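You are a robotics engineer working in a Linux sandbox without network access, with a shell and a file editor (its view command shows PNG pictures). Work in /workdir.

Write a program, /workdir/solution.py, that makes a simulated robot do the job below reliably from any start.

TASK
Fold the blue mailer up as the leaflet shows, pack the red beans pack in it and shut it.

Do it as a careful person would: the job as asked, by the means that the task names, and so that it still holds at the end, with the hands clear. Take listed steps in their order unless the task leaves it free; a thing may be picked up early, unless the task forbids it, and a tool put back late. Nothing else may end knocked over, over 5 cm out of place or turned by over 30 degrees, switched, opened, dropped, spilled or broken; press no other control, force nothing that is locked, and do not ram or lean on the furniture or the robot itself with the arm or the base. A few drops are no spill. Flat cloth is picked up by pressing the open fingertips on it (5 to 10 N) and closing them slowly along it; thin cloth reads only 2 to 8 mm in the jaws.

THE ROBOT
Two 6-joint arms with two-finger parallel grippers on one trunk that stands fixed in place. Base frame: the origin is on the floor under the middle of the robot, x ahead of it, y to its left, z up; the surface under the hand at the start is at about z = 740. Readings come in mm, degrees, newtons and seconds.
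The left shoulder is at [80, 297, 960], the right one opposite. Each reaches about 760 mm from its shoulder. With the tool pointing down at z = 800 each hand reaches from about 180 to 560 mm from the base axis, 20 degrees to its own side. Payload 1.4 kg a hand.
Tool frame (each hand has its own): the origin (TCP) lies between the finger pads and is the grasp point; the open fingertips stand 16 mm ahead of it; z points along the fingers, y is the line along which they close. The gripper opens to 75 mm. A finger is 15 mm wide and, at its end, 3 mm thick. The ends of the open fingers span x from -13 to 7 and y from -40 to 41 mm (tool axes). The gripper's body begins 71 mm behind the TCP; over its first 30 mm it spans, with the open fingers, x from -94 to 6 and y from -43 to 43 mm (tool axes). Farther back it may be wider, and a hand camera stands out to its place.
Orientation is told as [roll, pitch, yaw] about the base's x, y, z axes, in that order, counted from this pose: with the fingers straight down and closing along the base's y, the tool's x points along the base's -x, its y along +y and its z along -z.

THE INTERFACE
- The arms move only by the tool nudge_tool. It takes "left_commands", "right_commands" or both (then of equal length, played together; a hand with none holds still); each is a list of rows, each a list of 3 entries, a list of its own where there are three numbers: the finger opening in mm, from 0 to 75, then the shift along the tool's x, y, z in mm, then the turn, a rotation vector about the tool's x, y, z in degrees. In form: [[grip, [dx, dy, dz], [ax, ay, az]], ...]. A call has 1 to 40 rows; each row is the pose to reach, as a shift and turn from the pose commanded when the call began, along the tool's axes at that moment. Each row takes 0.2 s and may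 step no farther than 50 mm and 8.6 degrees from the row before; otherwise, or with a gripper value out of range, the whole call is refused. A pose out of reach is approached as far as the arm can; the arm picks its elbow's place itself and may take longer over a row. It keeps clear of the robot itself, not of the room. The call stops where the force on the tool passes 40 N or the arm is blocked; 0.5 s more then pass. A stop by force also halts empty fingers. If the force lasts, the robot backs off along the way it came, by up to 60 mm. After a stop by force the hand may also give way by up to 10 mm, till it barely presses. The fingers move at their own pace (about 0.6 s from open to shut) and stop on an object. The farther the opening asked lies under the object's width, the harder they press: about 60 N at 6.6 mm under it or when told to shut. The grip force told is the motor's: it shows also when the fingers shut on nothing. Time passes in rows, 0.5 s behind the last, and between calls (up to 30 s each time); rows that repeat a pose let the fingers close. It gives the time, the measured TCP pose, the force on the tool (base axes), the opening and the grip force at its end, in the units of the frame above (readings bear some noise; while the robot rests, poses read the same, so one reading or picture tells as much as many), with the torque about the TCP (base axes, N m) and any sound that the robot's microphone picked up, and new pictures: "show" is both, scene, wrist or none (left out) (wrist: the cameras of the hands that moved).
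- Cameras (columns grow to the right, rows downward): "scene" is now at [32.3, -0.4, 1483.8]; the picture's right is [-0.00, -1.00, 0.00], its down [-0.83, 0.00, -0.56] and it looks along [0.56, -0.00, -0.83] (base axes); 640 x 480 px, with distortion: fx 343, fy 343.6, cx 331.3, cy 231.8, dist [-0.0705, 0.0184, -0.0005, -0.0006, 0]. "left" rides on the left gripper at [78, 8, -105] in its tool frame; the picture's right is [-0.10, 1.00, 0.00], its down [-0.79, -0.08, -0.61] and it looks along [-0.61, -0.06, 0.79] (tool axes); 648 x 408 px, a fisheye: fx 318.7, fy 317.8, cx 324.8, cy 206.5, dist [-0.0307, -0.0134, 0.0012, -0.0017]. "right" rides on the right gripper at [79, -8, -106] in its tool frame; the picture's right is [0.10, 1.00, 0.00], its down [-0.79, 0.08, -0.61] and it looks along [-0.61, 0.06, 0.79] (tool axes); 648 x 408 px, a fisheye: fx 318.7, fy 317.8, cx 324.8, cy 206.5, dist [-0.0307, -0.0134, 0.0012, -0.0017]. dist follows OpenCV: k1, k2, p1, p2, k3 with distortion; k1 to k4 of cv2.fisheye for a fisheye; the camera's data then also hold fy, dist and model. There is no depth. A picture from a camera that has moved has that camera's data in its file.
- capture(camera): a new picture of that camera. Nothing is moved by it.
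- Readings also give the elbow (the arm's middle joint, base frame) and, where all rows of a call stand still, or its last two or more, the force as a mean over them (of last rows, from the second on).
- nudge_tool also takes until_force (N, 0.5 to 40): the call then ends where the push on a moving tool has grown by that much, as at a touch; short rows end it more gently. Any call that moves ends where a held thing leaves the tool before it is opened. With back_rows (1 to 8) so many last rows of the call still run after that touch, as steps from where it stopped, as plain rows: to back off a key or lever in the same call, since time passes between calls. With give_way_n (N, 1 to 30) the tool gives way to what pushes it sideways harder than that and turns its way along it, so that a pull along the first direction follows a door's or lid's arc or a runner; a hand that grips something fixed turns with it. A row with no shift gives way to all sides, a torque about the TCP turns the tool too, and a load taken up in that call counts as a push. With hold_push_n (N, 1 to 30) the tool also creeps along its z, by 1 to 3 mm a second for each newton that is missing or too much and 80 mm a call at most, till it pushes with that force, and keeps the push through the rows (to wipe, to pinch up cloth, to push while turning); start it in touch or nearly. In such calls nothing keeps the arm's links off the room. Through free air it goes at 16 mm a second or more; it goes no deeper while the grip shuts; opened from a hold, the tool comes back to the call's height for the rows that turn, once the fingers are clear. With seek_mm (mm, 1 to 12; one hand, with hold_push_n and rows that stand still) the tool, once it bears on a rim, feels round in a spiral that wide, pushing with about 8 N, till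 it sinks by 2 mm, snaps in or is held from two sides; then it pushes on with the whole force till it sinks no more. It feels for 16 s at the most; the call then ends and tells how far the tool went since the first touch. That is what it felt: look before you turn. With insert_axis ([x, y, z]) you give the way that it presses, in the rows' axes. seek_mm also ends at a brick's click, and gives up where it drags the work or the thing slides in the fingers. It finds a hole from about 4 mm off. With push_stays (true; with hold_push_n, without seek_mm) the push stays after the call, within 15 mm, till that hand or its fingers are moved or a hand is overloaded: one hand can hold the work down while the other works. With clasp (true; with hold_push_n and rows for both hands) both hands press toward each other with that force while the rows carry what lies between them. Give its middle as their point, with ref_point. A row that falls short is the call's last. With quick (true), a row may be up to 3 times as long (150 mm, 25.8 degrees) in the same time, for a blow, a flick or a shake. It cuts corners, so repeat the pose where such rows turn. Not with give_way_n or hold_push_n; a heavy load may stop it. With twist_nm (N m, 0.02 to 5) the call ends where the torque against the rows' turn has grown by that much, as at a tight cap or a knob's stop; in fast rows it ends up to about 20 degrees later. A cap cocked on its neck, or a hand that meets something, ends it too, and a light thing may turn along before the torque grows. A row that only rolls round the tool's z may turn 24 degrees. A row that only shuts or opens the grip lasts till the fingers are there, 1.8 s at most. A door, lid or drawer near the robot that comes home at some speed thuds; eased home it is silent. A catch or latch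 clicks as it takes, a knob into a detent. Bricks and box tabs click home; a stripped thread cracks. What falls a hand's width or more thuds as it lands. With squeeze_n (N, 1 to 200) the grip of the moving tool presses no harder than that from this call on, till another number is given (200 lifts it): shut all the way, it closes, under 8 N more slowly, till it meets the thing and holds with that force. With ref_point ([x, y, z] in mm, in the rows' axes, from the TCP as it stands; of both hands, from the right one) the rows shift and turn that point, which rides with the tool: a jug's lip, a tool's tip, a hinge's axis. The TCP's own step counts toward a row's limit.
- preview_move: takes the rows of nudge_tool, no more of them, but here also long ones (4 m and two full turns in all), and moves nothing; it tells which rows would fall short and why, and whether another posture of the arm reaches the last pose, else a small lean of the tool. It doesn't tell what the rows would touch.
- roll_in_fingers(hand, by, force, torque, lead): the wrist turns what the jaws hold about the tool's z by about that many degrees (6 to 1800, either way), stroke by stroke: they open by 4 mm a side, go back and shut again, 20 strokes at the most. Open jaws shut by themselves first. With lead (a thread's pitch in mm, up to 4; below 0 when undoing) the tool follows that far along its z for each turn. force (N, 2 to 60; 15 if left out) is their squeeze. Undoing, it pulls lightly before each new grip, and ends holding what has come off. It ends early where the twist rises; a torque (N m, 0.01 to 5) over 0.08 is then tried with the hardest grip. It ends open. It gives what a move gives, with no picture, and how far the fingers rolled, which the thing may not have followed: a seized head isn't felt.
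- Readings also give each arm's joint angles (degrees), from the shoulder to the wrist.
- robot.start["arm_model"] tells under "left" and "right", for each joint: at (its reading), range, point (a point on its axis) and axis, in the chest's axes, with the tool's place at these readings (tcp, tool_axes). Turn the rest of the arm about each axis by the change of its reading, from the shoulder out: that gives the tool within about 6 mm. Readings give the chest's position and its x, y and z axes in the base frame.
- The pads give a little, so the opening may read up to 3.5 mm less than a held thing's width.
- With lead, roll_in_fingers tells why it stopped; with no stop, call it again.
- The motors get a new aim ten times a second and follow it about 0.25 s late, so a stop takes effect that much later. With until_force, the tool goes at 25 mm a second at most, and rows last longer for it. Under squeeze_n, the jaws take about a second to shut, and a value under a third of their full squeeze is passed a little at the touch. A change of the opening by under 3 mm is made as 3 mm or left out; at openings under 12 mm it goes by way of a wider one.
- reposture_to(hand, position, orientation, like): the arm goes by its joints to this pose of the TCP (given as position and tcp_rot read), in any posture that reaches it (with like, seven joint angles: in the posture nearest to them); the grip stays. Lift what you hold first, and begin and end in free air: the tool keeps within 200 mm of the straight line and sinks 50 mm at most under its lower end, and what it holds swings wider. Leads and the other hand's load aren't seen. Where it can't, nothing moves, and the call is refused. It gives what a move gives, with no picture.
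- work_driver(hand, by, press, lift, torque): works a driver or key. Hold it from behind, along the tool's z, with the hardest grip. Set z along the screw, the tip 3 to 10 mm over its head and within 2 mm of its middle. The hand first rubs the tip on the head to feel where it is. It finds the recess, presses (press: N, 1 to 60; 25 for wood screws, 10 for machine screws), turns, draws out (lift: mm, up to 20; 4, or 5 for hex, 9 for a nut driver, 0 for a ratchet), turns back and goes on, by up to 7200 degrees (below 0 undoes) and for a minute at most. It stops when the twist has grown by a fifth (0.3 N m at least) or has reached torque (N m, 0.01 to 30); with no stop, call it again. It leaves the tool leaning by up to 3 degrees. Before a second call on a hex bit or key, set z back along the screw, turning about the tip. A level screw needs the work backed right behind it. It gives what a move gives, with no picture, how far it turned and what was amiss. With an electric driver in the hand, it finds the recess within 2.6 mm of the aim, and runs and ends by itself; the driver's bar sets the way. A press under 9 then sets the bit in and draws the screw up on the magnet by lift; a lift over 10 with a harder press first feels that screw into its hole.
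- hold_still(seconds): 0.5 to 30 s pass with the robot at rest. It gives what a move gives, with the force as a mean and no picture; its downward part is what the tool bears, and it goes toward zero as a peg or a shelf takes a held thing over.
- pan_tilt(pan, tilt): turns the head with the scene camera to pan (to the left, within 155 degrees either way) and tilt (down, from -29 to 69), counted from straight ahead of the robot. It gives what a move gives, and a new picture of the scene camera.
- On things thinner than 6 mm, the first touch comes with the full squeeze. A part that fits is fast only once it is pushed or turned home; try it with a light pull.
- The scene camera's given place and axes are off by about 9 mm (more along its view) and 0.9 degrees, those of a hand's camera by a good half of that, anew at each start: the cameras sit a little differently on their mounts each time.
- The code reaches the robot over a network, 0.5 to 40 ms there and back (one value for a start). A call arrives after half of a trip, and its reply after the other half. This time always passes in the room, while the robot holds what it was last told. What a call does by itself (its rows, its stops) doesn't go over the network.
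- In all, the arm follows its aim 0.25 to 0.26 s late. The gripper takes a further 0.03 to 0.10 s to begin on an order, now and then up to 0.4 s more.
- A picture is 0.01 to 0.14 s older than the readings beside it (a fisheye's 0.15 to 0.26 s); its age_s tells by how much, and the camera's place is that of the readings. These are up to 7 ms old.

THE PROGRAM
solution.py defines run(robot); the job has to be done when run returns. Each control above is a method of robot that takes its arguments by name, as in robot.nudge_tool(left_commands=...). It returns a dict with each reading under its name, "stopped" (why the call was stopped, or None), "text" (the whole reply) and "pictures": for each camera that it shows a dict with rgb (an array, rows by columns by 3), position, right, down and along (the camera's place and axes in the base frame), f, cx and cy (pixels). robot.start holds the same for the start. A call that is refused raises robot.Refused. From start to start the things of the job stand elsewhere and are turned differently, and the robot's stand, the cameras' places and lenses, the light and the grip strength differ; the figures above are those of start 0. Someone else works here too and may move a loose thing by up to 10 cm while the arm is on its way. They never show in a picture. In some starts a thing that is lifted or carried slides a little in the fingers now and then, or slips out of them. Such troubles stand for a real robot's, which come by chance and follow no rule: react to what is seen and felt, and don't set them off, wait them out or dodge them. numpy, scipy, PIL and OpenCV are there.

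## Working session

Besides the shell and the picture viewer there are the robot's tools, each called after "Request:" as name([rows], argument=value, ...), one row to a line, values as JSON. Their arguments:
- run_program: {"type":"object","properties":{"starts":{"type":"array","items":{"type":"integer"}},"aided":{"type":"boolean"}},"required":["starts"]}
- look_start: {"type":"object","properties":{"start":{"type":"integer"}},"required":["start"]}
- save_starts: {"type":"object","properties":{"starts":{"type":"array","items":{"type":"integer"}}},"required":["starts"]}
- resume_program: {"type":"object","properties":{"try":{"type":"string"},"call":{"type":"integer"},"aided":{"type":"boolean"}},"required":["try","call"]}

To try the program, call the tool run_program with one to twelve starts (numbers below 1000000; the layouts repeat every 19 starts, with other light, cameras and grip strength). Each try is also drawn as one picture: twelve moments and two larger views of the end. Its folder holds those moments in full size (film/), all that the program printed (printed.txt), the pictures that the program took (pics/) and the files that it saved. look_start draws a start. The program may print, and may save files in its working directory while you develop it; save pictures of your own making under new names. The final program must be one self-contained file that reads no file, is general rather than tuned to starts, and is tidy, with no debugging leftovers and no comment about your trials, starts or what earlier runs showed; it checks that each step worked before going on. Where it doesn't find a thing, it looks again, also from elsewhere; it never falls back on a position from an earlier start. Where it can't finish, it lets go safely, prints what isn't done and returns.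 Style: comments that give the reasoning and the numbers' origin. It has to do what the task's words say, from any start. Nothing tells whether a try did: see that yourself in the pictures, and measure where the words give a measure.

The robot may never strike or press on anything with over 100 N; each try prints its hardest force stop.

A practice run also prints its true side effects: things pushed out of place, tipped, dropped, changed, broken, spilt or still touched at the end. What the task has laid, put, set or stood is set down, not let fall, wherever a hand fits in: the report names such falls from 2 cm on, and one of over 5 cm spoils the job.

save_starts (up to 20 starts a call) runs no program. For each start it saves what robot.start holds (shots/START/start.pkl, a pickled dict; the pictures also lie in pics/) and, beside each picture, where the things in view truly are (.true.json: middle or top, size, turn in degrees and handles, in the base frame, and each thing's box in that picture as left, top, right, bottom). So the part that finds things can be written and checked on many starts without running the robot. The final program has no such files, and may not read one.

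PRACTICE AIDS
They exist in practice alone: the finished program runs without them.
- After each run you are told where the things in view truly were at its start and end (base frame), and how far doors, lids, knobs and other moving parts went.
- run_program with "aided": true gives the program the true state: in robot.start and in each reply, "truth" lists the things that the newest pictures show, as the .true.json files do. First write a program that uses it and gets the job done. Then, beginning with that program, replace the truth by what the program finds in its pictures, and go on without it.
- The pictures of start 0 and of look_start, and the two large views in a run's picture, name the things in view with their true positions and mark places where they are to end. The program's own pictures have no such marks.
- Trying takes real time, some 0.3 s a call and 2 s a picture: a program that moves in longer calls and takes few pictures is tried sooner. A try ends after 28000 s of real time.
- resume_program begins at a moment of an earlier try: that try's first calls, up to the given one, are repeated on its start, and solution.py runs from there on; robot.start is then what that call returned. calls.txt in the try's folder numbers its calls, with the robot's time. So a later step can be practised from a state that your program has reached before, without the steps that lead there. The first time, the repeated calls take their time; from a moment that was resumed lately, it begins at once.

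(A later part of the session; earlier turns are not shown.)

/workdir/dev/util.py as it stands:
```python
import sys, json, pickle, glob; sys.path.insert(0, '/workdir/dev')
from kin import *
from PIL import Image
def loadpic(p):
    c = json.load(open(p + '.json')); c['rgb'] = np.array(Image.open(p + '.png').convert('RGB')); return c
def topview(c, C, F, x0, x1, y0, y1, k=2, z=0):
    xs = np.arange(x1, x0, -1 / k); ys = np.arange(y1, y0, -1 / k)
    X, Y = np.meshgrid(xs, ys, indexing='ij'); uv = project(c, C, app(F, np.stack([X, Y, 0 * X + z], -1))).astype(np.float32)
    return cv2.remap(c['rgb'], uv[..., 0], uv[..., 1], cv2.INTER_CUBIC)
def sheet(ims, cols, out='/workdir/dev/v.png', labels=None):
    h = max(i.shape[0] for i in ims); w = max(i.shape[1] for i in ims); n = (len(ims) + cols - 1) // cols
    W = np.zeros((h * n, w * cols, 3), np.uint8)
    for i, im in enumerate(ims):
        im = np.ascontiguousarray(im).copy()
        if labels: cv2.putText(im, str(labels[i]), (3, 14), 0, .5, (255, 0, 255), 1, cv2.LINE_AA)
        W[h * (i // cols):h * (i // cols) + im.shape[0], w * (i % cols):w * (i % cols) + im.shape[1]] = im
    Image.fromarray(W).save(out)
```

```bash
cd /workdir/dev && cat ops4.py
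```

```text
def lerp(a, xs, ys): return float(np.interp(a, xs, ys))
def tilted(a): return inv(wall(1, a))
def raised(W, dz): return T(p=(0, 0, dz)) @ W[0], W[1], W[2]
def own(b, w, force): return b.F[:3, :3] @ (np.array(force, float) * (1, SIDE[w], 1))
def note(b, w, **a): b.fold.update({k if k in ('front', 'back', 'lid', 'tuck') else k + w[0].upper(): v for k, v in a.items()})
def lift_off(b, h, dz=70, grip=None):
    a = b.arm[h]; g = a.grip if grip is None else grip
    return [(a.goal, a.grip, np.zeros(3)), (T(p=(0, 0, dz)) @ a.goal, g, np.zeros(3))]
def press(b, h, p, turn, lean, grip, newton, pad=0, above=40):
    p = np.array(p, float)
    return [b.at(h, p + (0, 0, above), turn, lean, grip, pad), b.at(h, p + (0, 0, 6), turn, lean, grip, pad), b.at(h, p, turn, lean, grip, pad, (0, 0, -2)), b.at(h, p, turn, lean, grip, pad, (0, 0, -newton))]
def home(b, h): return [b.at(h, (-40, 220, 160), 45, (-15, 15), b.arm[h].grip)]
def slide(b, F1, spots, newton=6.):
    b.tag = 'slide'; F0 = b.F
    b.move({h: press(b, h, (*p, 3), turn, lean, 0, newton, above=50) for h, (p, turn, lean) in spots.items()}); tell(b, 'pressed', *spots)
    ways = {}
    for h in spots:
        A = b.arm[h].goal; B = T(p=(F1 @ inv(F0) @ A)[:3, 3] - A[:3, 3]) @ A; d = (B - A)[:3, 3]; d = d / max(np.linalg.norm(d), 8)
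        f = newton * (.55 * d - (0, 0, 1))
        ways[h] = [(A, 0, f), (B, 0, f), (B, 0, f)]
    b.F = F1; b.move(ways, step=12, show='scene'); tell(b, 'slid', *spots)
    b.move({h: [(w[-1][0], 0, w[-1][2] * k) for k in (.75, .5, .25, 0)] + [(T(p=(0, 0, z)) @ w[-1][0], 0, np.zeros(3)) for z in (4, 60)] for h, w in ways.items()}, show='scene'); tell(b, 'lifted', *spots)
def curl(b, w, x=-4, turn=(8, 0), lx=(7, 0), y0=164, r=64.5, P=6, Q=2.5, top=52):
    g = 28; b.tag = 'curl'
    at = lambda p, f=(0, 0, 0), a=0: b.at(w, p, lerp(a, (15, 40), turn), (lerp(a, (15, 40), lx), 11 - .3 * a), g, 1, f)
    e = y0 + r
    b.move({w: [at((x, e + 8, 90)), at((x, e + 8, 30))]})
    b.move({w: [at((x, e + 7, 8)), at((x, e + 6, .5), (0, 0, -1)), at((x, e, .5), (0, -1, -3)), at((x, e, .5), (0, -P, -5)), at((x, e, .5), (0, -P, -1))]
            + [at(flap_at(x, y0, r, a), flap_force(a, P, Q * min(a / 15, 1)), a) for a in [2, 5, 10, 15, 20] + list(range(28, top + 1, 8))]}, step=8, show='wrist'); tell(b, 'curled', w)
    rest = .5 * top - 3
    b.move({w: [at(flap_at(x, y0, r, top - 12), flap_force(top - 12, .6 * P, 0), top - 12), at(flap_at(x, y0, r + 4, rest + 7), a=20), at(flap_at(x, y0, r + 12, rest))]}, show='wrist'); tell(b, 'free', w); note(b, w, inner=16, top=4)
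def tilt_floor(b, w='left'):
    h = OTHER[w]; b.tag = 'tilt0'; y0 = 164; r = 64.5; g = 40; x = 0; lx = -18
    b.move({w: [b.at(w, (x, 236, 90), 8, (6, 8), g, 1)], h: press(b, h, (72, 25, 5), 70, (10, 35), 0, 25, above=60)})
    curl(b, w)
    b.tag = 'upright'; note(b, w, inner=70, top=17)
    def push(a):
        lo = lerp(a, (50, 90), (15, 0)); c, s = cs(lo)
        return b.at(w, flap_at(x, y0 + 1.4 * a / 90, r, a, 1.4) - lerp(a, (25, 90), (15, 26)) * np.array([0, s, c]), 0, (lerp(a, (25, 90), (4, lx)), lo), lerp(a, (60, 90), (g, 24)), 1, flap_force(a, lerp(a, (25, 50, 90), (1.5, 2.5, 0)), lerp(a, (25, 50), (0, 1.5))))
    b.move({w: [b.at(w, (x, 233, 7), 0, (4, 15), g, 1)] + [push(a) for a in (20, 27, 34, 42, 50, 58, 66, 74, 82, 90)]}, show='wrist'); tell(b, 'upright', w)
    b.tag = 'tilt'
    lift = lambda a, k=1, g=0: b.at(w, (x, y0, 40), 0, (lx, 0), g, 0, k * min(a / 15, 1) * np.array([1, 0, 2]), tilted(a))
    b.move({w: [lift(0)]}, rest=4, squeeze_n=35); tell(b, 'pinched', w)
    b.move({w: [lift(a) for a in (5, 10, 15, 22, 29, 35)]}, rest=3, show='wrist'); tell(b, 'tilted', w, h)
    b.move({w: [lift(25, .5), lift(17, 0)]}); b.move({w: [lift(17, 0, 50)]}, rest=2)
    b.move({w: [raised(lift(17, 0, 50), 45)]}, show='wrist'); tell(b, 'open', w); note(b, w, inner=35, top=4)
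def held(b, w, a, f, g=0, down=0, r=34, y=33): return b.at(w, (0, 0, 0), 90, (0, 38), g, on=tilted(a) @ wall(-1, f) @ T(ry(-90), (-54.1 - r, y, MID)))[0], g, np.array([0, 0, -down])
def front_up(b, w='left'):
    h = OTHER[w]; b.tag = 'raise'; g = 40; y = 33; R = 170.8
    def edge(a, P=0, Q=0, back=0):
        c, s = cs(a); lx = lerp(a, (10, 65), (-7, -25)); depth = lerp(a, (15, 65), (15, 28))
        p = np.array([54.1 - (R + back) * c, y, .5 + R * s]) - depth * np.array([cs(lx)[1], 0, cs(lx)[0]])
        return b.at(w, (0, 0, 0), 90, (0, lerp(a, (0, 55), (5, 38))), g, -1, on=T(ry(lx), p))[0], g, b.F[:3, :3] @ (P * c + Q * s, 0, Q * c - P * s)
    b.move({w: [b.at(w, (-70, 150, 135), 45, (-5, 10), g, -1), raised(edge(10, back=10), 85), edge(10, back=10)]})
    b.move({w: [edge(a, lerp(a, (12, 22, 40, 65), (0, 3.5, 2, 0)), lerp(a, (15, 30), (0, 2))) for a in (10, 16, 22, 30, 37, 44, 51, 58, 65)]}, show='wrist'); tell(b, 'raised', w)
    b.tag = 'pinch'
    b.move({w: [held(b, w, 65, 0)]}, rest=4, squeeze_n=45); tell(b, 'pinched', w)
    b.move({h: lift_off(b, h) + home(b, h)}); b.tag = 'fold'; note(b, w, front=90, back=22)
    b.move({w: [held(b, w, a, f, 0, min(f / 10, 3)) for a, f in ((58, 10), (50, 22), (40, 35), (30, 50), (20, 65), (10, 80), (0, 90))]}, show='wrist'); tell(b, 'down', w)
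    b.move({w: [held(b, w, 0, f, 0, 6) for f in (100, 110, 120, 130)]}, show='wrist'); tell(b, 'over', w)
def settle(b, w, most, tol=1.5, tries=4):
    for _ in range(tries):
        a = b.arm[w]; f = np.linalg.norm(a.force); n = a.force / f; lag = (a.goal - a.tip(b.last))[:3, 3] @ n
        if abs(lag) < tol: return
        b.move({w: [(a.goal, a.grip, n * np.clip(f + .4 * lag, .3, most))]}, rest=1); print('  lag %.1f f %.1f' % (lag, f))
def back_pusher(b, w, a, k=1.):
    r = lerp(a, (95, 125, 145), (190, 130, 84)); c, s = cs(a); f = k * lerp(a, (22, 35, 100, 130, 150), (0, 1.2, 1.2, 2, 3.5))
    return b.at(w, back_at(a, r, 55, lerp(a, (40, 90, 130), (20, 10, 4))), 0, (lerp(a, (60, 120), (-25, 0)), lerp(a, (80, 130), (62, 45))), force=(-f * s, 0, f * c))
def front_pusher(b, w, a, k=1., y=45):
    c, s = cs(a); f = k * lerp(a, (65, 95, 135, 150), (0, 3, 3.5, 5.5))
    return b.at(w, front_at(a, 50, y, lerp(a, (60, 90, 150), (9, 4, 2.5))), 90, (-14, 12), force=(f * s, 0, f * c))
def back_up(b, w='right', f=75):
    h = OTHER[w]; b.tag = 'under'; p = np.array([232, 55, 40]); note(b, w, front=f, back=22)
    b.move({h: [held(b, h, 0, a, 0, 6) for a in (130, 115, 100, 87, f)]})
    b.move({w: [b.at(w, p + (-20, 130, 70), 0, (-25, 50)), b.at(w, p + (0, 60, 0), 0, (-25, 62)), b.at(w, p, 0, (-25, 62)), back_pusher(b, w, 24)]}, show='scene'); tell(b, 'under', w); b.tag = 'swap'
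    b.move({h: [held(b, h, 0, f, 0, 0), held(b, h, 0, f, 36)]}, rest=2)
    b.move({h: [held(b, h, 0, f, 36, r=90), b.at(h, (-30, 130, 100), 45, (0, 30), 10)]}, show='scene'); locate(b)
    b.move({h: press(b, h, (15, 152, 5), 0, (0, 30), 0, 25, above=70)}, show='scene'); tell(b, 'side', h); b.tag = 'over'; note(b, w, back=0)
    for A in (range(25, 66, 10), range(75, 116, 10), (125, 135, 143, 150)):
        b.move({w: [back_pusher(b, w, a) for a in A]}, show='scene'); tell(b, 'over', w, h)
    settle(b, w, 8); b.wait(11); b.cap('scene'); tell(b, 'held', w)
    b.move({w: [back_pusher(b, w, a, lerp(a, (90, 150), (0, 1))) for a in range(140, 69, -11)] + [b.at(w, (110, 170, 190), 0, (-20, 55))]}, show='scene'); tell(b, 'free', w); note(b, w, back=87); b.tag = 'to front'
    b.move({w: [b.at(w, (-20, 215, 170), 45, (-10, 25)), b.at(w, (-85, 110, 120), 90, (-14, 12)), raised(front_pusher(b, w, 55), 45), front_pusher(b, w, 55)]}); b.tag = 'fover'; note(b, w, front=150)
    b.move({w: [front_pusher(b, w, a) for a in (68, 80, 92, 104, 116, 128, 138, 148)]}, show='scene'); tell(b, 'fover', w, h)
    settle(b, w, 10); b.wait(11); b.cap('scene'); tell(b, 'held', w)
    b.move({w: [front_pusher(b, w, a, lerp(a, (90, 150), (0, 1))) for a in range(135, 69, -13)] + [raised(front_pusher(b, w, 70, 0), 45)]}, show='scene'); tell(b, 'free', w); note(b, w, front=87); b.tag = 'away'
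    b.move({w: [b.at(w, (-70, 130, 130), 70, (-14, 12))] + home(b, w), h: lift_off(b, h) + home(b, h)}, show='scene'); tell(b, 'free', w)
def shift(b, F1, w='left'):
    b.tag = 'shift'; f = 87; grab = lambda g, r=34, down=0: held(b, w, 0, f, g, down, r, 20)
    b.move({w: [grab(36, 100), grab(36)]}); b.move({w: [grab(0)]}, rest=4, squeeze_n=35); tell(b, 'pinched', w)
    b.F = F1; b.move({w: [grab(0, down=1)]}, step=20, rest=1); b.move({w: [grab(36)]}, rest=2)
    b.move({w: [grab(36, 100)]}, show='scene'); tell(b, 'shifted', w)
def round_ear(sx, e, r, out, z):
    c, s = cs(e); n = np.array([sx * c, s, 0])
    return np.array([sx * 54.1, 94.8, z]) + r * np.array([-sx * s, c, 0]) + out * n, -n
def back_ear(b, w, e, k=1.):
    E = (-20, 20, 55, 75, 95, 125, 160); f = lambda *v: lerp(e, E, v)
    p, n = round_ear(1, e, f(36, 36, 38, 42, 38, 34, 34), f(7, 7, 7, 7, 6, 5, 3), f(18, 20, 26, 30, 32, 24, 14))
    return b.at(w, p, f(-15, -15, -5, 45, 90, 90, 90), (f(-2, -12, -27, -33, -24, -21, -23), f(45, 45, 43, 38, 36, 34, 31)), force=k * f(0, 2.6, 1.4, 1, .9, .8, .8) * n)
def front_ear(b, w, e, k=1.):
    E = (-20, 0, 15, 30, 45, 60, 90, 120, 140, 162); f = lambda *v: lerp(e, E, v)
    p, n = round_ear(-1, e, f(41, 41, 42, 42, 41, 39, 35, 33, 32, 30), f(4, 4, 6, 9, 9, 9, 8, 10, 9, 7), f(14, 14, 16, 23, 29, 34, 38, 28, 21, 14))
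    return b.at(w, p, 90, (f(-18, -18, -18, -15, -12, -8, -3, 0, 3, 5), f(16, 16, 22, 31, 37, 40, 40, 36, 36, 36)), force=k * f(0, 0, 2.2, 1.5, 1, 1, .8, .8, .8, .8) * n)
def floor_hold(b, h, kind):
    p, turn, lean = {'wide': ((0, 62, 5), 90, (-6, 31)), 'narrow': ((-23, 48, 5), 0, (-16, 6)), 'side': ((2, 28, 5), 90, (-9, 31))}[kind]
    return press(b, h, p, turn, lean, 0, 25, above=85)
def ears(b, w, kind):
    h = OTHER[w]; b.tag = 'hold ' + w
    b.move({h: floor_hold(b, h, kind), w: [b.at(w, (20, 190, 110), 10, (-5, 35)), b.at(w, (78, 180, 70), -15, (-2, 45)), b.at(w, (78, 150, 35), -15, (-2, 45)), back_ear(b, w, -20)]}, show='both'); tell(b, 'held', h, w)
    for A in ((-5, 10, 25, 40), (55, 65, 75, 85, 95), (110, 125, 140, 160)):
        note(b, w, bear=A[-1]); b.tag = 'bear%d %s' % (A[-1], w)
        b.move({w: [back_ear(b, w, e) for e in A]}, show='wrist'); tell(b, 'bear', w)
    b.wait(3); b.tag = 'out ' + w
    low = lambda W: (T(p=(0, 0, min(0, 756 - W[0][2, 3]))) @ W[0], W[1], W[2])
    b.move({w: [low(back_ear(b, w, e, k)) for e, k in ((140, .6), (125, .3), (110, 0), (95, 0))] + [b.at(w, (18, 130, 25), 90, (-18, 36))]}, show='wrist'); tell(b, 'free', w); note(b, w, bear=92)
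    b.tag = 'to front ' + w
    b.move({w: [b.at(w, (-15, 150, 70), 90, (-10, 28)), raised(front_ear(b, w, -20), 54), front_ear(b, w, -20)]})
    for A in ((0, 8, 15, 22, 30, 45), (60, 75, 90), (105, 120, 140, 152, 162)):
        note(b, w, fear=A[-1]); b.tag = 'fear%d %s' % (A[-1], w)
        b.move({w: [front_ear(b, w, e) for e in A]}, show='wrist'); tell(b, 'fear', w)
    b.wait(4); b.tag = 'out2 ' + w
    b.move({w: [low(front_ear(b, w, e, k)) for e, k in ((140, .6), (120, .3), (100, 0), (80, 0))]}, show='wrist'); tell(b, 'free', w); note(b, w, fear=92)
    b.tag = 'away ' + w
    b.move({w: [b.at(w, (-20, 140, 90), 90, (-5, 30))] + home(b, w), h: lift_off(b, h, 85) + home(b, h)}, show='scene'); tell(b, 'end', w)
def lid_pusher(b, w, a, k=1., y=78, r=115):
    c, s = cs(a); return b.at(w, back_at(a, r, y, 7), 0, (6, 45), force=(-k * s, 0, k * c))
def wall_pusher(b, w, a, k=1., y=80):
    c, s = cs(a); return b.at(w, front_at(a, 50, y, 5), 90, (-8, 30), force=(k * s, 0, k * c))
def nudge_back(b, w, to=92):
    b.tag = 'nudge back'
    b.move({w: [b.at(w, (60, 215, 130), 0, (0, 40)), b.at(w, (125, 170, 110), 0, (2, 45)), lid_pusher(b, w, 62, 0)] + [lid_pusher(b, w, a, k) for a, k in ((72, 0), (82, .6), (to, 1.2))]}, rest=2, show='wrist'); tell(b, 'pushed', w)
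    b.move({w: [lid_pusher(b, w, a, k) for a, k in ((85, .5), (75, 0), (62, 0))] + [b.at(w, (120, 175, 110), 0, (2, 45)), b.at(w, (20, 200, 120), 20, (0, 35))]}, show='wrist'); tell(b, 'free', w)
def nudge_front(b, w, to=93):
    b.tag = 'nudge front'
    b.move({w: [b.at(w, (-75, 120, 100), 90, (-8, 28))] + [wall_pusher(b, w, a, k) for a, k in ((62, 0), (78, 0), (85, 1), (to, 2))]}, rest=2, show='wrist'); tell(b, 'pushed', w)
    b.move({w: [wall_pusher(b, w, a, k) for a, k in ((85, .5), (75, 0), (62, 0))] + [b.at(w, (-75, 120, 100), 90, (-8, 28))]}, show='wrist'); tell(b, 'free', w)
def span(b, w, I, O, force=(0, 0, 0), x=-16, lx=-19, g=None):
    """jaws with the inner pad's tip at I and the outer one at O, both (y, z)"""
    I, O = np.array(I, float), np.array(O, float); d = O - I; m = (I + O) / 2; t = np.degrees(np.arctan2(-d[1], d[0]))
    M = b.at(w, (0, 0, 0), 0, (lx, 0), on=T(rx(-t), (x, *m)))[0]
    return M, np.linalg.norm(d) if g is None else g, own(b, w, force)
def roller(b, w, i, k=1., x=-20):
    f = lambda xs, ys: lerp(i, xs, ys); t = f((15, 45, 75, 105, 135), (28, 14, 2, 2, 24)); u = np.array([0, cs(t - 18)[1], cs(t - 18)[0]]); z0 = 1.4 + i / 60; c, s = cs(i)
    p = flap_at(x, 167, 61.5, i, z0) - f((10, 20, 45, 105), (11, 15, 14, 21)) * u + (0, 3, 0) if i < 106 else flap_at(x, 167, f((105, 150), (41, 44)), i, z0) + 3.5 * np.array([0, s, -c])
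    return b.at(w, p, 0, (f((25, 90), (-5, -17)), t), force=k * np.array(flap_force(i, f((10, 20, 45, 75, 105, 130), (0, 3, 3, 2, 1, 0)), f((10, 25, 75, 120, 165, 178), (0, 2.5, 2.8, 2, 1.5, 6)))))
def pre_roll(b, w, i0=36):
    b.tag = 'to roll ' + w; first = roller(b, w, i0 - 2, 0); off = T(p=own(b, w, (0, 12, 0)))
    b.move({w: [(T(p=(0, 0, 60 if i0 > 30 else 20)) @ off @ first[0], 0, first[2])]}, rest=2); b.move({w: [(off @ first[0], 0, first[2])]}); b.tag = 'roll ' + w; note(b, w, inner=150, top=26)
    for A in ((12, 20, 27, 36, 46, 56, 66, 76, 90, 105), (120, 135, 150, 165, 178)):
        b.move({w: [roller(b, w, i) for i in A if i >= i0]}, rest=12 * (A[-1] > 170), show='wrist'); tell(b, 'roll%d' % A[-1], w)
    b.tag = 'unroll ' + w; note(b, w, inner=90, top=12)
    b.move({w: [roller(b, w, i, k) for i, k in ((165, .8), (145, .5), (125, .2), (110, 0))] + [b.at(w, (-15, 175, 55), 0, (-12, 15)), b.at(w, (-10, 195, 80), 0, (-5, 20))]}, show='wrist'); tell(b, 'free', w)
def nose(b, w, a, k=1., x=-34, back=0):
    return b.at(w, flap_at(x, 98.2, 70.5 + back, a, .5), -8, (lerp(a, (5, 30), (-9, -17)), lerp(a, (5, 35), (16, 26))), lerp(a, (2, 28), (40, 66)), 1, k * np.array(flap_force(a, 6, lerp(a, (0, 18, 35), (0, 3.3, 2)))))
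def under(b, w, a, k=1., x=-16, back=0):
    t = lerp(a, (45, 88), (45, 25)); u = np.array([0, cs(t)[1], cs(t)[0]])
    if a < 45: p = flap_at(x, 98.2, 70.5 + back, a, .5) - 12 * u
    else: p = flap_at(x, 98.2, lerp(a, (45, 88), (58, 53)), a, 1.4) + 1.4 * np.array([0, cs(a)[1], -cs(a)[0]])
    g = lerp(a, (10, 25), (70, 73)); M = b.at(w, (0, 0, 0), 0, (-19, 0), g, 1, on=T(rx(-t), p))[0]
    return M, g, own(b, w, k * np.array(flap_force(a, lerp(a, (10, 20, 45), (0, .7, 0)), lerp(a, (10, 20, 90), (0, 1.3, 1.3)))))
def root_up(b, w):
    b.tag = 'nose ' + w; at = lambda y, z, f=(0, 0, 0): b.at(w, (-34, y, z + .9), -8, (-9, 16), 40, 1, f)
< truncated lines 163-177 >
..., 0, -64.]); b.arm[w].grip = g
        b.move({w: [R(21, g, 1)]}, rest=5, squeeze_n=40, show='wrist'); say('shut')
        for f in (16, 22, 28, 33):
            if b.clicks < 2: b.move({w: [R(12, g, f)]}, rest=2, show='wrist'); say('press %d' % f)
        b.move({w: [R(16, g, 0)]})
    b.move({w: [R(16, 26, 0)]}); b.arm[w].point = TIP; b.tag = 'leave ' + w
    b.move({w: [R(30, 30, 0), b.at(w, (5, 95, 80), 0, (-35, 0), 30)]}, show='both'); tell(b, 'free', w)
def side(b, w):
    h = OTHER[w]; b.tag = 'hold ' + w
    b.move({h: floor_hold(b, h, 'side')})
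    if w == "right": curl(b, w, x=-6, lx=(7, -3), top=44)
    pre_roll(b, w, 36 if w == 'left' else 12)
    if w == 'left':
        b.move({w: [b.at(w, (-10, 210, 110), 0, (-5, 25))]}); note(b, w, front=86, back=87)
        nudge_back(b, w); nudge_front(b, w); b.move({w: [b.at(w, (-40, 200, 110), 30, (-8, 25))]})
    root_up(b, w); tuck_in(b, w); lock(b, w); note(b, w, inner=98, top=81); b.tag = 'home ' + w
    b.move({w: [b.at(w, (-20, 160, 120), 10, (-25, 10), 30)] + home(b, w), h: lift_off(b, h, 85) + home(b, h)}, show='scene'); tell(b, 'home', w); b.sync()
def pack_in(b, P, w='right'):
    F = b.F; b.tag = 'take'; grab = lambda z, g, f=0, x=0: b.at(w, (x, -4, z), 90, (0, 8), g, 0, (0, 0, f))
    b.F = P; b.move({w: [grab(130, 75), grab(60, 75)]}, show='wrist'); b.move({w: [grab(16, 75)]}); b.move({w: [grab(16, 0)]}, rest=5, squeeze_n=12); tell(b, 'gripped', w); print(b.last[w + '_opening'], b.last[w + '_finger_force'])
    b.move({w: [grab(26, 0, 2.5), grab(100, 0, 2.5)]}, show='wrist'); tell(b, 'lifted', w); b.F = F; b.tag = 'carry'
    b.move({w: [b.at(w, (-25, 110, 105), 90, (0, 8), 0, 0, (0, 0, 2.5)), grab(100, 0, 2.5, -8)]}, show='both'); tell(b, 'over', w); b.tag = 'put'
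    b.move({w: [grab(50, 0, 2.5, -3), grab(23, 0, 2.5, -3), grab(18, 0, -1, -3)]}, step=20, rest=1); tell(b, 'down', w)
    b.move({w: [grab(19, 64, 0, -3)]}, rest=3); b.move({w: [grab(60, 64, 0, -3), grab(100, 64, 0, -10)] + home(b, w)}, show='scene'); tell(b, 'put', w)
def lid_hold(b, h, g, out=0, down=0):
    c, s = cs(45); return b.at(h, (55.5, 42 + out * s, 150 + out * c), 90, (0, 45), g, 0, (0, 0, -down))
def wing_pusher(b, w, e, k=1.):
    E = (-20, 20, 55, 75, 95, 125, 160); f = lambda *v: lerp(e, E, v)
    p, n = round_ear(1, e, f(38, 38, 40, 42, 42, 40, 40), f(7, 7, 7, 7, 6, 5, 3), f(112, 112, 114, 116, 118, 118, 118))
    return b.at(w, p + (1.4, -8, 0), f(-15, -15, -5, 45, 90, 90, 90), (f(-2, -12, -27, -33, -24, -21, -23), f(50, 50, 48, 46, 48, 50, 50)), force=k * f(0, 4, 2.6, 2, 1.8, 1.8, 1.8) * n)
def wing(b, w):
    h = OTHER[w]; b.tag = 'hold lid ' + w
    b.move({h: [lid_hold(b, h, 40, 110), lid_hold(b, h, 40)], w: [b.at(w, (70, 215, 150), 0, (-2, 45)), wing_pusher(b, w, -25)]})
    b.move({h: [lid_hold(b, h, 0)]}, rest=4, squeeze_n=45); b.move({h: [lid_hold(b, h, 0, 0, 8)]}, show='scene'); tell(b, 'pinched', h)
    for A in ((-5, 10, 25, 40), (55, 65, 75, 85, 95), (110, 125, 140, 152)):
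        note(b, w, wing=A[-1]); b.tag = 'wing%d %s' % (A[-1], w)
        b.move({w: [wing_pusher(b, w, e) for e in A]}, show='scene'); tell(b, 'wing', w, h)
    b.wait(5); b.tag = 'wing out ' + w
    b.move({w: [wing_pusher(b, w, e, k) for e, k in ((135, .6), (115, .3), (95, 0), (80, 0))]}, show='scene'); tell(b, 'free', w); note(b, w, wing=87); b.tag = 'wing away ' + w
    b.move({h: [lid_hold(b, h, 0), lid_hold(b, h, 40)]}, rest=2)
    b.move({h: [lid_hold(b, h, 40, 110), b.at(h, (20, 200, 220), 60, (-10, 30), 40)], w: [b.at(w, (10, 180, 160), 70, (-10, 35)), b.at(w, (20, 210, 200), 60, (-10, 30))]}, show='scene'); tell(b, 'free', w)
def on_lid(a, t=0): return frames({'back': 90, 'lid': a, 'tuck': t})['tuck']
def tuck_held(b, w, a, t, g=0, down=0, r=27, y=30):
    return b.at(w, (0, 0, 0), 90, (0, 40), g, on=on_lid(a, t) @ T(ry(90), (221 + r, y, MID)))[0], g, np.array([0, 0, -down])
def ridge_hold(b, h): return press(b, h, (0, 96.5, 67), 0, (-15, 48), 0, 14, above=35)
def tuck(b, w):
    b.tag = 'tuck'; h = OTHER[w]
    b.move({w: [tuck_held(b, w, -1, 0, 40, r=90, y=85), tuck_held(b, w, -1, 0, 40)], h: [b.at(h, (0, 170, 140), 10, (-15, 40))] + ridge_hold(b, h)}); b.move({w: [tuck_held(b, w, -1, 0)]}, rest=4, squeeze_n=50); tell(b, 'pinched', w, h)
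    for A in (((0, 0), (0, 12), (0, 25), (0, 45)), ((-6, 65), (-14, 82), (-22, 97))):
        note(b, w, lid=A[-1][0], tuck=A[-1][1]); b.tag = 'tuck%d' % A[-1][1]
        b.move({w: [tuck_held(b, w, a, t, 0, 3) for a, t in A]}, show='scene'); tell(b, 'tuck', w, h)
    b.wait(8); note(b, w, lid=0, tuck=52); b.tag = 'tuck back'
    b.move({w: [tuck_held(b, w, a, t, 0, d) for a, t, d in ((-14, 82, 3), (-6, 65, 1), (0, 52, 0))]}); b.move({w: [tuck_held(b, w, 0, 52, 30)]}, rest=2)
    b.move({w: [tuck_held(b, w, 0, 52, 30, r=75, y=70)]}, show='scene'); tell(b, 'free', w)
def astride(b, w, A, B, force=(0, 0, 0), y=0, ly=25):
    """jaws with the far pad's tip at A and the near one at B, both (x, z)"""
    A, B = np.array(A, float), np.array(B, float); d = A - B; m = (A + B) / 2; t = np.degrees(np.arctan2(-d[1], d[0]))
    return b.at(w, (0, 0, 0), 90, (0, ly), on=T(ry(t), (m[0], y, m[1])))[0], np.linalg.norm(d), own(b, w, force)
def corner(b, w, a, t, r, s, k=1., off=0):
    M = on_lid(a, t); L = frames({'back': 90, 'lid': a})['lid']; B = app(M, (221 + r, 0, -1 - off)); A = app(L, (221 - s, 0, -1 - off))
    return astride(b, w, A[[0, 2]], B[[0, 2]], k * (M[:3, 2] * lerp(t, (55, 75), (0, 2.8)) + L[:3, 2] * lerp(a, (5, 20, 40, 70), (0, 3, 2, 2.5))))
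def close(b, w):
    h = OTHER[w]; b.tag = 'corner'
    b.move({w: [astride(b, w, (62, 225), (15, 225)), corner(b, w, 0, 50, 42, -32, 0, 4)]})
    for A in (((3, 60, 42, -22), (5, 75, 41, -10), (6, 92, 39, 3), (8, 112, 36, 12)), ((20, 113, 34, 16), (32, 113, 33, 20), (44, 113, 32, 24)), ((54, 113, 31, 26), (62, 112, 30, 26), (68, 108, 29, 26))):
        note(b, w, lid=A[-1][0], tuck=A[-1][1]); b.tag = 'corner%d' % A[-1][0]
        b.move({w: [corner(b, w, *p) for p in A]}, show='both'); tell(b, 'corner', w, h)
    note(b, w, lid=90, tuck=92); b.tag = 'shut'; b.clicks = 0
    def top(a, f, s=26): A = app(frames({'back': 90, 'lid': a})['lid'], (221 - s, 0, -1))[[0, 2]]; return astride(b, w, A, A - 52 * np.array(cs(lerp(a, (68, 85), (18, 0)))), (0, 0, -f))
    b.move({w: [top(68, 2)]}, rest=2, show='scene'); tell(b, 'open', w)
    b.move({w: [top(76, 3), top(84, 4), top(90, 5)]}, rest=1, show='scene'); tell(b, 'down', w)
    b.move({w: [top(91, 14)]}, rest=3, show='scene'); tell(b, 'pressed', w); b.wait(10)
    b.move({w: [top(91, 0), raised(top(90, 0), 60)]}, show='scene'); tell(b, 'free', w); b.tag = 'home'
    b.move({w: home(b, w), h: lift_off(b, h) + home(b, h)}, show='scene'); tell(b, 'home', w); b.wait(10); b.cap('scene'); tell(b, 'end', w)
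```

```bash
cd /workdir/dev && sed -n 160,180p ops4.py; cat geo.py | head -60; cat bot3.py | head -80
```

```text
    return M, g, own(b, w, k * np.array(flap_force(a, lerp(a, (10, 20, 45), (0, .7, 0)), lerp(a, (10, 20, 90), (0, 1.3, 1.3)))))
def root_up(b, w):
    b.tag = 'nose ' + w; at = lambda y, z, f=(0, 0, 0): b.at(w, (-34, y, z + .9), -8, (-9, 16), 40, 1, f)
    b.move({w: [at(200, 80), at(188, 45), at(180, 20)]})
    b.move({w: [at(178, 7), at(176, .5, (0, 0, -1)), at(169, .5, (0, -1, -3)), at(169, .5, (0, -6, -4)), at(169, .5, (0, -6, -1))] + [nose(b, w, a) for a in (2, 5, 10, 15, 20, 27, 34)]}, step=9, rest=2, show='wrist'); tell(b, 'lifted', w); b.tag = 'back ' + w; note(b, w, outer=12)
    b.move({w: [nose(b, w, 25, .5), nose(b, w, 16, 0, back=3), nose(b, w, 12, 0, back=12), under(b, w, 11, 0, back=12)]}); b.tag = 'root ' + w; note(b, w, outer=88)
    b.move({w: [under(b, w, a) for a in (11, 18, 26, 35, 45, 55, 66, 77, 88)]}, show='wrist'); tell(b, 'root', w)
def tuck_in(b, w):
    b.tag = 'tuck in ' + w; note(b, w, outer=90, inner=134, top=18); S = lambda I, O, f, x=20, lx=-41: span(b, w, I, O, f, x, lx)
    b.move({w: [S((54, 80), (100, 55), (0, -1, 0), -16, -19), S((54, 82), (100, 54), (1, -1, 0), -4, -33), S((54, 82), (100, 54), (1, -1, 0))]}, rest=1); tell(b, 'leaned', w)
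    b.move({w: [S((56, 62), (100, 46), (0, -.5, -.5)), S((60, 50), (100, 39), (0, 0, -1)), S((66, 38), (100, 32), (0, 0, -1.5)), S((72, 27), (100, 25), (0, -.5, -1.5))]}, step=7, rest=1, show='wrist'); tell(b, 'in', w)
def lock(b, w):
    R = lambda z, g, f: b.at(w, (20, 94.8, z), 0, (-41, 0), g, 0, (.2 * f, 0, -f)); b.clicks = 0
    def say(t): tell(b, t, w); print('   ', b.last[w + '_opening'], b.last[w + '_finger_force'])
    b.tag = 'press ' + w; note(b, w, inner=100, top=80)
    for g in (9.3, 8.3, 10.2):
        if b.clicks >= 2: break
        b.arm[w].point = np.array([6, 0, -64.]); b.arm[w].grip = g
        b.move({w: [R(21, g, 1)]}, rest=5, squeeze_n=40, show='wrist'); say('shut')
        for f in (16, 22, 28, 33):
            if b.clicks < 2: b.move({w: [R(12, g, f)]}, rest=2, show='wrist'); say('press %d' % f)
from util import *
from scipy.spatial import ConvexHull
exec(open('/workdir/dev/box.py').read())
def panel_points(poly):
    P = np.array(poly, float); pts = []
    for a, b in zip(P, np.roll(P, -1, 0)): pts += list(np.linspace(a, b, int(np.linalg.norm(b - a) / 2.5) + 2))
    g = np.stack(np.meshgrid(np.arange(P[:, 0].min(), P[:, 0].max(), 4.), np.arange(P[:, 1].min(), P[:, 1].max(), 4.)), -1).reshape(-1, 2)
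    pts += [p for p in g if cv2.pointPolygonTest(P.astype(np.float32), (float(p[0]), float(p[1])), False) > 0]
    return np.c_[np.array(pts), np.full(len(pts), MID)]
PP = {k: panel_points(v[2]) for k, v in PANELS.items()}
def boxv(x, y, z): return np.array([(a, b, c) for a in x for b in y for c in z], float)
def cyl(c, r, z): return np.array([(c[0] + r * np.cos(t), c[1] + r * np.sin(t), k) for t in np.arange(12) * np.pi / 6 for k in z])
def sec(z, x0, t): return [(6, 0, z), (6, t, z), (x0, 0, z), (x0, t, z)]
FING = {'tip': np.array(sec(16, -5, 2) + sec(-8, -30, 7.5), float), 'fing': np.array(sec(-8, -30, 7.5) + sec(-36, -66, 17), float), 'base': np.array(sec(-36, -66, 17) + sec(-48, -96, 25) + sec(-62, -96, 25), float)}
BODY = {'plate': boxv((-96, 6), (-45, 45), (-62, -90)), 'motor': cyl((-44, 0), 30, (-88, -190)), 'cam': boxv((68, 104), (-26, 26), (-104, -142)), 'stalk': boxv((-16, 80), (-14, 14), (-119, -129))}
_H = {}
def hull(k, V):
    if k not in _H: h = ConvexHull(V); _H[k] = (np.unique(np.round(h.equations, 6), axis=0), h.simplices, V)
    return _H[k]
def hand_parts(h, M, g, arm=True):
    """M: fingertip-middle pose (base frame). -> name: (pose, hull)"""
    M = M @ T(p=(-.5, 0, -16)); out = {}
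    for k, V in FING.items():
        out[k + '+'] = (M @ T(p=(0, g / 2, 0)), hull(k + '+', V)); out[k + '-'] = (M @ T(p=(0, -g / 2, 0)), hull(k + '-', V * (1, -1, 1)))
    for k, V in BODY.items(): out[k] = (M, hull(k, V))
    q = ik(h, M)
    if arm and not np.isnan(q[0]):
        L = links(h, q)
        out['j5'] = (L[3], hull('j5', np.vstack([boxv((-30, 30), (-30, 30), (-30, 105)), boxv((-75, -30), (-22, 22), (40, 100))])))
        out['fore'] = (L[2], hull('fore', boxv((-85, -35), (-25, 25), (0, 245))))
    return out
def dist(part, P):
    M, (E, _, _) = part; X = app(inv(M), P); return (X @ E[:, :3].T + E[:, 3]).max(1).min()
def surf(part):
    M, (_, S, V) = part; w = np.array([(a, b, 4 - a - b) for a in range(5) for b in range(5 - a)]) / 4
    return app(M, np.einsum('wk,skd->swd', w, V[S]).reshape(-1, 3))
def clear(h, M, g, F, fold, other=None, extra=None):
    parts = hand_parts(h, M, g); fr = frames(fold); out = {}
    obs = {k: app(F @ fr[k], P) for k, P in PP.items()}
    if extra: obs.update(extra)
    for k, p in parts.items():
        V = app(p[0], p[1][2]); out[k, 'table'] = V[:, 2].min() - 740; c = V.mean(0); r = np.linalg.norm(V - c, axis=1).max()
        S = surf(p); out[k, 'beam'] = np.max([S[:, 0] - 150, 787 - S[:, 2], S[:, 2] - 850], 0).min()
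        for n, P in obs.items():
            P = P[np.linalg.norm(P - c, axis=1) < r + 25]
            if len(P): out[k, n] = dist(p, P) - (MID if n in PP else 0)
    if other:
        O = np.vstack([surf(p) for p in hand_parts(*other).values()])
        for k, p in parts.items(): out[k, 'other'] = dist(p, O)
    return out
def draw(F, fold, hands, az=-150, el=30, k=1.3, size=(520, 440), centre=(0, 0, 70)):
    V = (rz(az) @ ry(-el)); V = np.array([V[:, 1], -V[:, 2], V[:, 0]]); tris = []; fr = frames(fold); Fi = inv(F)
    for n, (_, _, poly) in PANELS.items():
        P = np.array(poly, float); P = app(fr[n], np.c_[P, np.full(len(P), MID)]); c = P.mean(0)
        for a, b in zip(P, np.roll(P, -1, 0)): tris.append((np.array([c, a, b]), (70, 120, 220)))
    for i, (h, M, g) in enumerate(hands):
        for n, (X, (_, S, Vt)) in hand_parts(h, M, g).items():
            W = app(Fi @ X, Vt)
            for s in S: tris.append((W[s], (200, 120, 90) if h == 'left' else (120, 190, 110)))
    im = np.full((size[1], size[0], 3), 235, np.uint8); Z = np.full(im.shape[:2], -1e9); X, Y = np.meshgrid(np.arange(size[0]), np.arange(size[1]))
import time, pickle, re
HANDS = ('left', 'right')
OTHER = {'left': 'right', 'right': 'left'}
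TIP = np.array([0.5, 0, 16.])
LAG = np.array([.22, .7, .6, .42, .42, .38])
KP = np.array([80, 80, 80, 10, 10, 10.])
class Trouble(Exception): pass
def between(A, B, t):
    return T(A[:3, :3] @ Rot.from_rotvec(t * Rot.from_matrix(A[:3, :3].T @ B[:3, :3]).as_rotvec()).as_matrix(), A[:3, 3] + t * (B[:3, 3] - A[:3, 3]))
def gap(A, B):
    v = log6(inv(A) @ B); return np.linalg.norm(v[:3]), np.linalg.norm(v[3:])
class Arm:
    def __init__(s, h, r):
        s.h = h; s.cmd = pose(r, h); s.off = np.zeros(6); s.grip = float(r[h + '_opening']); s.way = np.zeros(6); s.trim = np.zeros(6); s.dz = 0.; s.point = TIP; s.sure = True
        s.goal = s.tip(r); s.force = np.zeros(3)
    def tip(s, r): return T(p=(0, 0, s.dz)) @ fk(s.h, ik(s.h, pose(r, s.h)) + s.off) @ T(p=TIP)
    def joints(s, M): return ik(s.h, T(p=(0, 0, -s.dz)) @ M @ T(p=-TIP))
    def command(s, M, force):
        q = s.joints(M); way = np.clip(s.way + (q - s.joints(s.goal)) / .15, -1, 1)
        c = q - s.off + LAG * way + s.trim + np.degrees(jac(s.h, q, s.point)[:3].T @ force / KP)
        if np.isnan(c).any() or min((c - LO).min(), (HI - c).min()) < .5: raise Trouble('out of reach %s %s %s' % (s.h, M[:3, 3], c))
        s.way, s.goal, s.force = way, M, force
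        return fk(s.h, c)
class Bot:
    def __init__(s, robot):
        s.r = robot; s.last = robot.start; s.log = []; s.n = 0; s.F = np.eye(4); s.fold = {}; s.tag = 'start'; s.clicks = 0
        s.arm = {h: Arm(h, s.last) for h in HANDS}
    def call(s, name, **kw):
        r = getattr(s.r, name)(**kw); s.n += 1; s.last = {**s.last, 'stopped': None, 'pictures': {}, **r}; s.clicks += str(r.get('heard')).count('click')
        for l in r['text'].split('\n'):
            if 'short' in l or 'heard' in l: print(s.n, s.tag, l)
        return s.last
    def note(s):
        d = {k: v for k, v in s.last.items() if k != 'text'}
        d.update(arm={h: dict(vars(a)) for h, a in s.arm.items()}, tag=s.tag, n=s.n, F=s.F.copy(), fold=dict(s.fold)); s.log.append(d)
    def save(s): pickle.dump(s.log, open('log.pkl', 'wb'))
    def cap(s, cam): r = s.call('capture', camera=cam); s.note(); return r['pictures'][cam]
    def sync(s):
        for h, a in s.arm.items():
            if not a.sure: s.call('reposture_to', hand=h, position=a.cmd[:3, 3].tolist(), orientation=torpy(a.cmd[:3, :3]).tolist()); a.sure = True; s.note()
    def wait(s, t): s.call('hold_still', seconds=t); s.note()
    def at(s, h, p, turn=0, lean=(0, 0), grip=0, pad=0, force=(0, 0, 0), on=np.eye(4)):
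        return world(h, s.F, on @ hand(p, turn, lean, pad * grip / 2)), grip, s.F[:3, :3] @ (on[:3, :3] @ np.array(force, float) * (1, SIDE[h], 1))
    def trace(s, h, M, grip, cmd): pass
    def move(s, ways, step=35, turn=7, rest=0, show=None, **kw):
        m = max(len(w) for w in ways.values())
        ways = {h: [(s.arm[h].goal, s.arm[h].grip, s.arm[h].force)] + list(w) + [w[-1]] * (m - len(w)) for h, w in ways.items()}
        rows = {h: [(s.arm[h].cmd, s.arm[h].grip)] for h in ways}
        for i in range(m):
            n = max(int(np.ceil(max(*np.divide(gap(w[i][0], w[i + 1][0]), (step, turn)), np.linalg.norm(w[i + 1][2] - w[i][2]) / 4, .1))) for w in ways.values())
            for k in range(1, n + 1):
                new = {}
                for h, w in ways.items():
                    (A, ga, fa), (B, gb, fb) = w[i], w[i + 1]; M = between(A, B, k / n); g = ga + (gb - ga) * k / n
                    new[h] = s.arm[h].command(M, fa + (fb - fa) * k / n), g; s.arm[h].grip = gb; s.trace(h, M, g, new[h][0])
                parts = max(int(np.ceil(max(*np.divide(gap(rows[h][-1][0], new[h][0]), (49, 8.4)), .1))) for h in ways)
                for h in ways:
                    A = rows[h][-1][0]; rows[h] += [(between(A, new[h][0], j / parts), new[h][1]) for j in range(1, parts + 1)]
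        rows = {h: r[1:] + r[-1:] * rest for h, r in rows.items()}
        while any(rows.values()):
            parts = max(int(np.ceil(max(*np.divide(gap(s.arm[h].cmd, r[0][0]), (49, 8.4)), .1))) for h, r in rows.items())
            rows = {h: [(between(s.arm[h].cmd, r[0][0], j / parts), r[0][1]) for j in range(1, parts)] + r for h, r in rows.items()}
            args = {h + '_commands': [[float(g), v[:3].tolist(), v[3:].tolist()] for v, g in ((log6(inv(s.arm[h].cmd) @ M), g) for M, g in r[:40])] for h, r in rows.items()}
            done = min(40, len(next(iter(rows.values()))))
            if show and done < 40: args['show'] = show
            r = s.call('nudge_tool', **args, **kw); why = r['stopped']
            for h in rows: s.arm[h].cmd = rows[h][done - 1][0]
            lost = why and 'left the tool' in why
            if lost:
                print(s.n, s.tag, why[:60]); done = max(int(re.search(r'row (\d+)', why)[1]) - 1, 0); count = len(next(iter(rows.values())))
                rows = {h: rows.get(h, [(a.cmd, a.grip)] * count) for h, a in s.arm.items()}
            if why:
                for h, a in s.arm.items():
                    a.cmd = pose(r, h); a.sure = False
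                    if not lost: a.goal = a.tip(r); a.force = np.zeros(3)
            s.note()
            if why and not lost: raise Trouble('%s: %s' % (s.tag, why))
            if 'short by' in r['text']: raise Trouble('%s: short' % s.tag)
            rows = {h: r[done:] for h, r in rows.items()}
        return r
```

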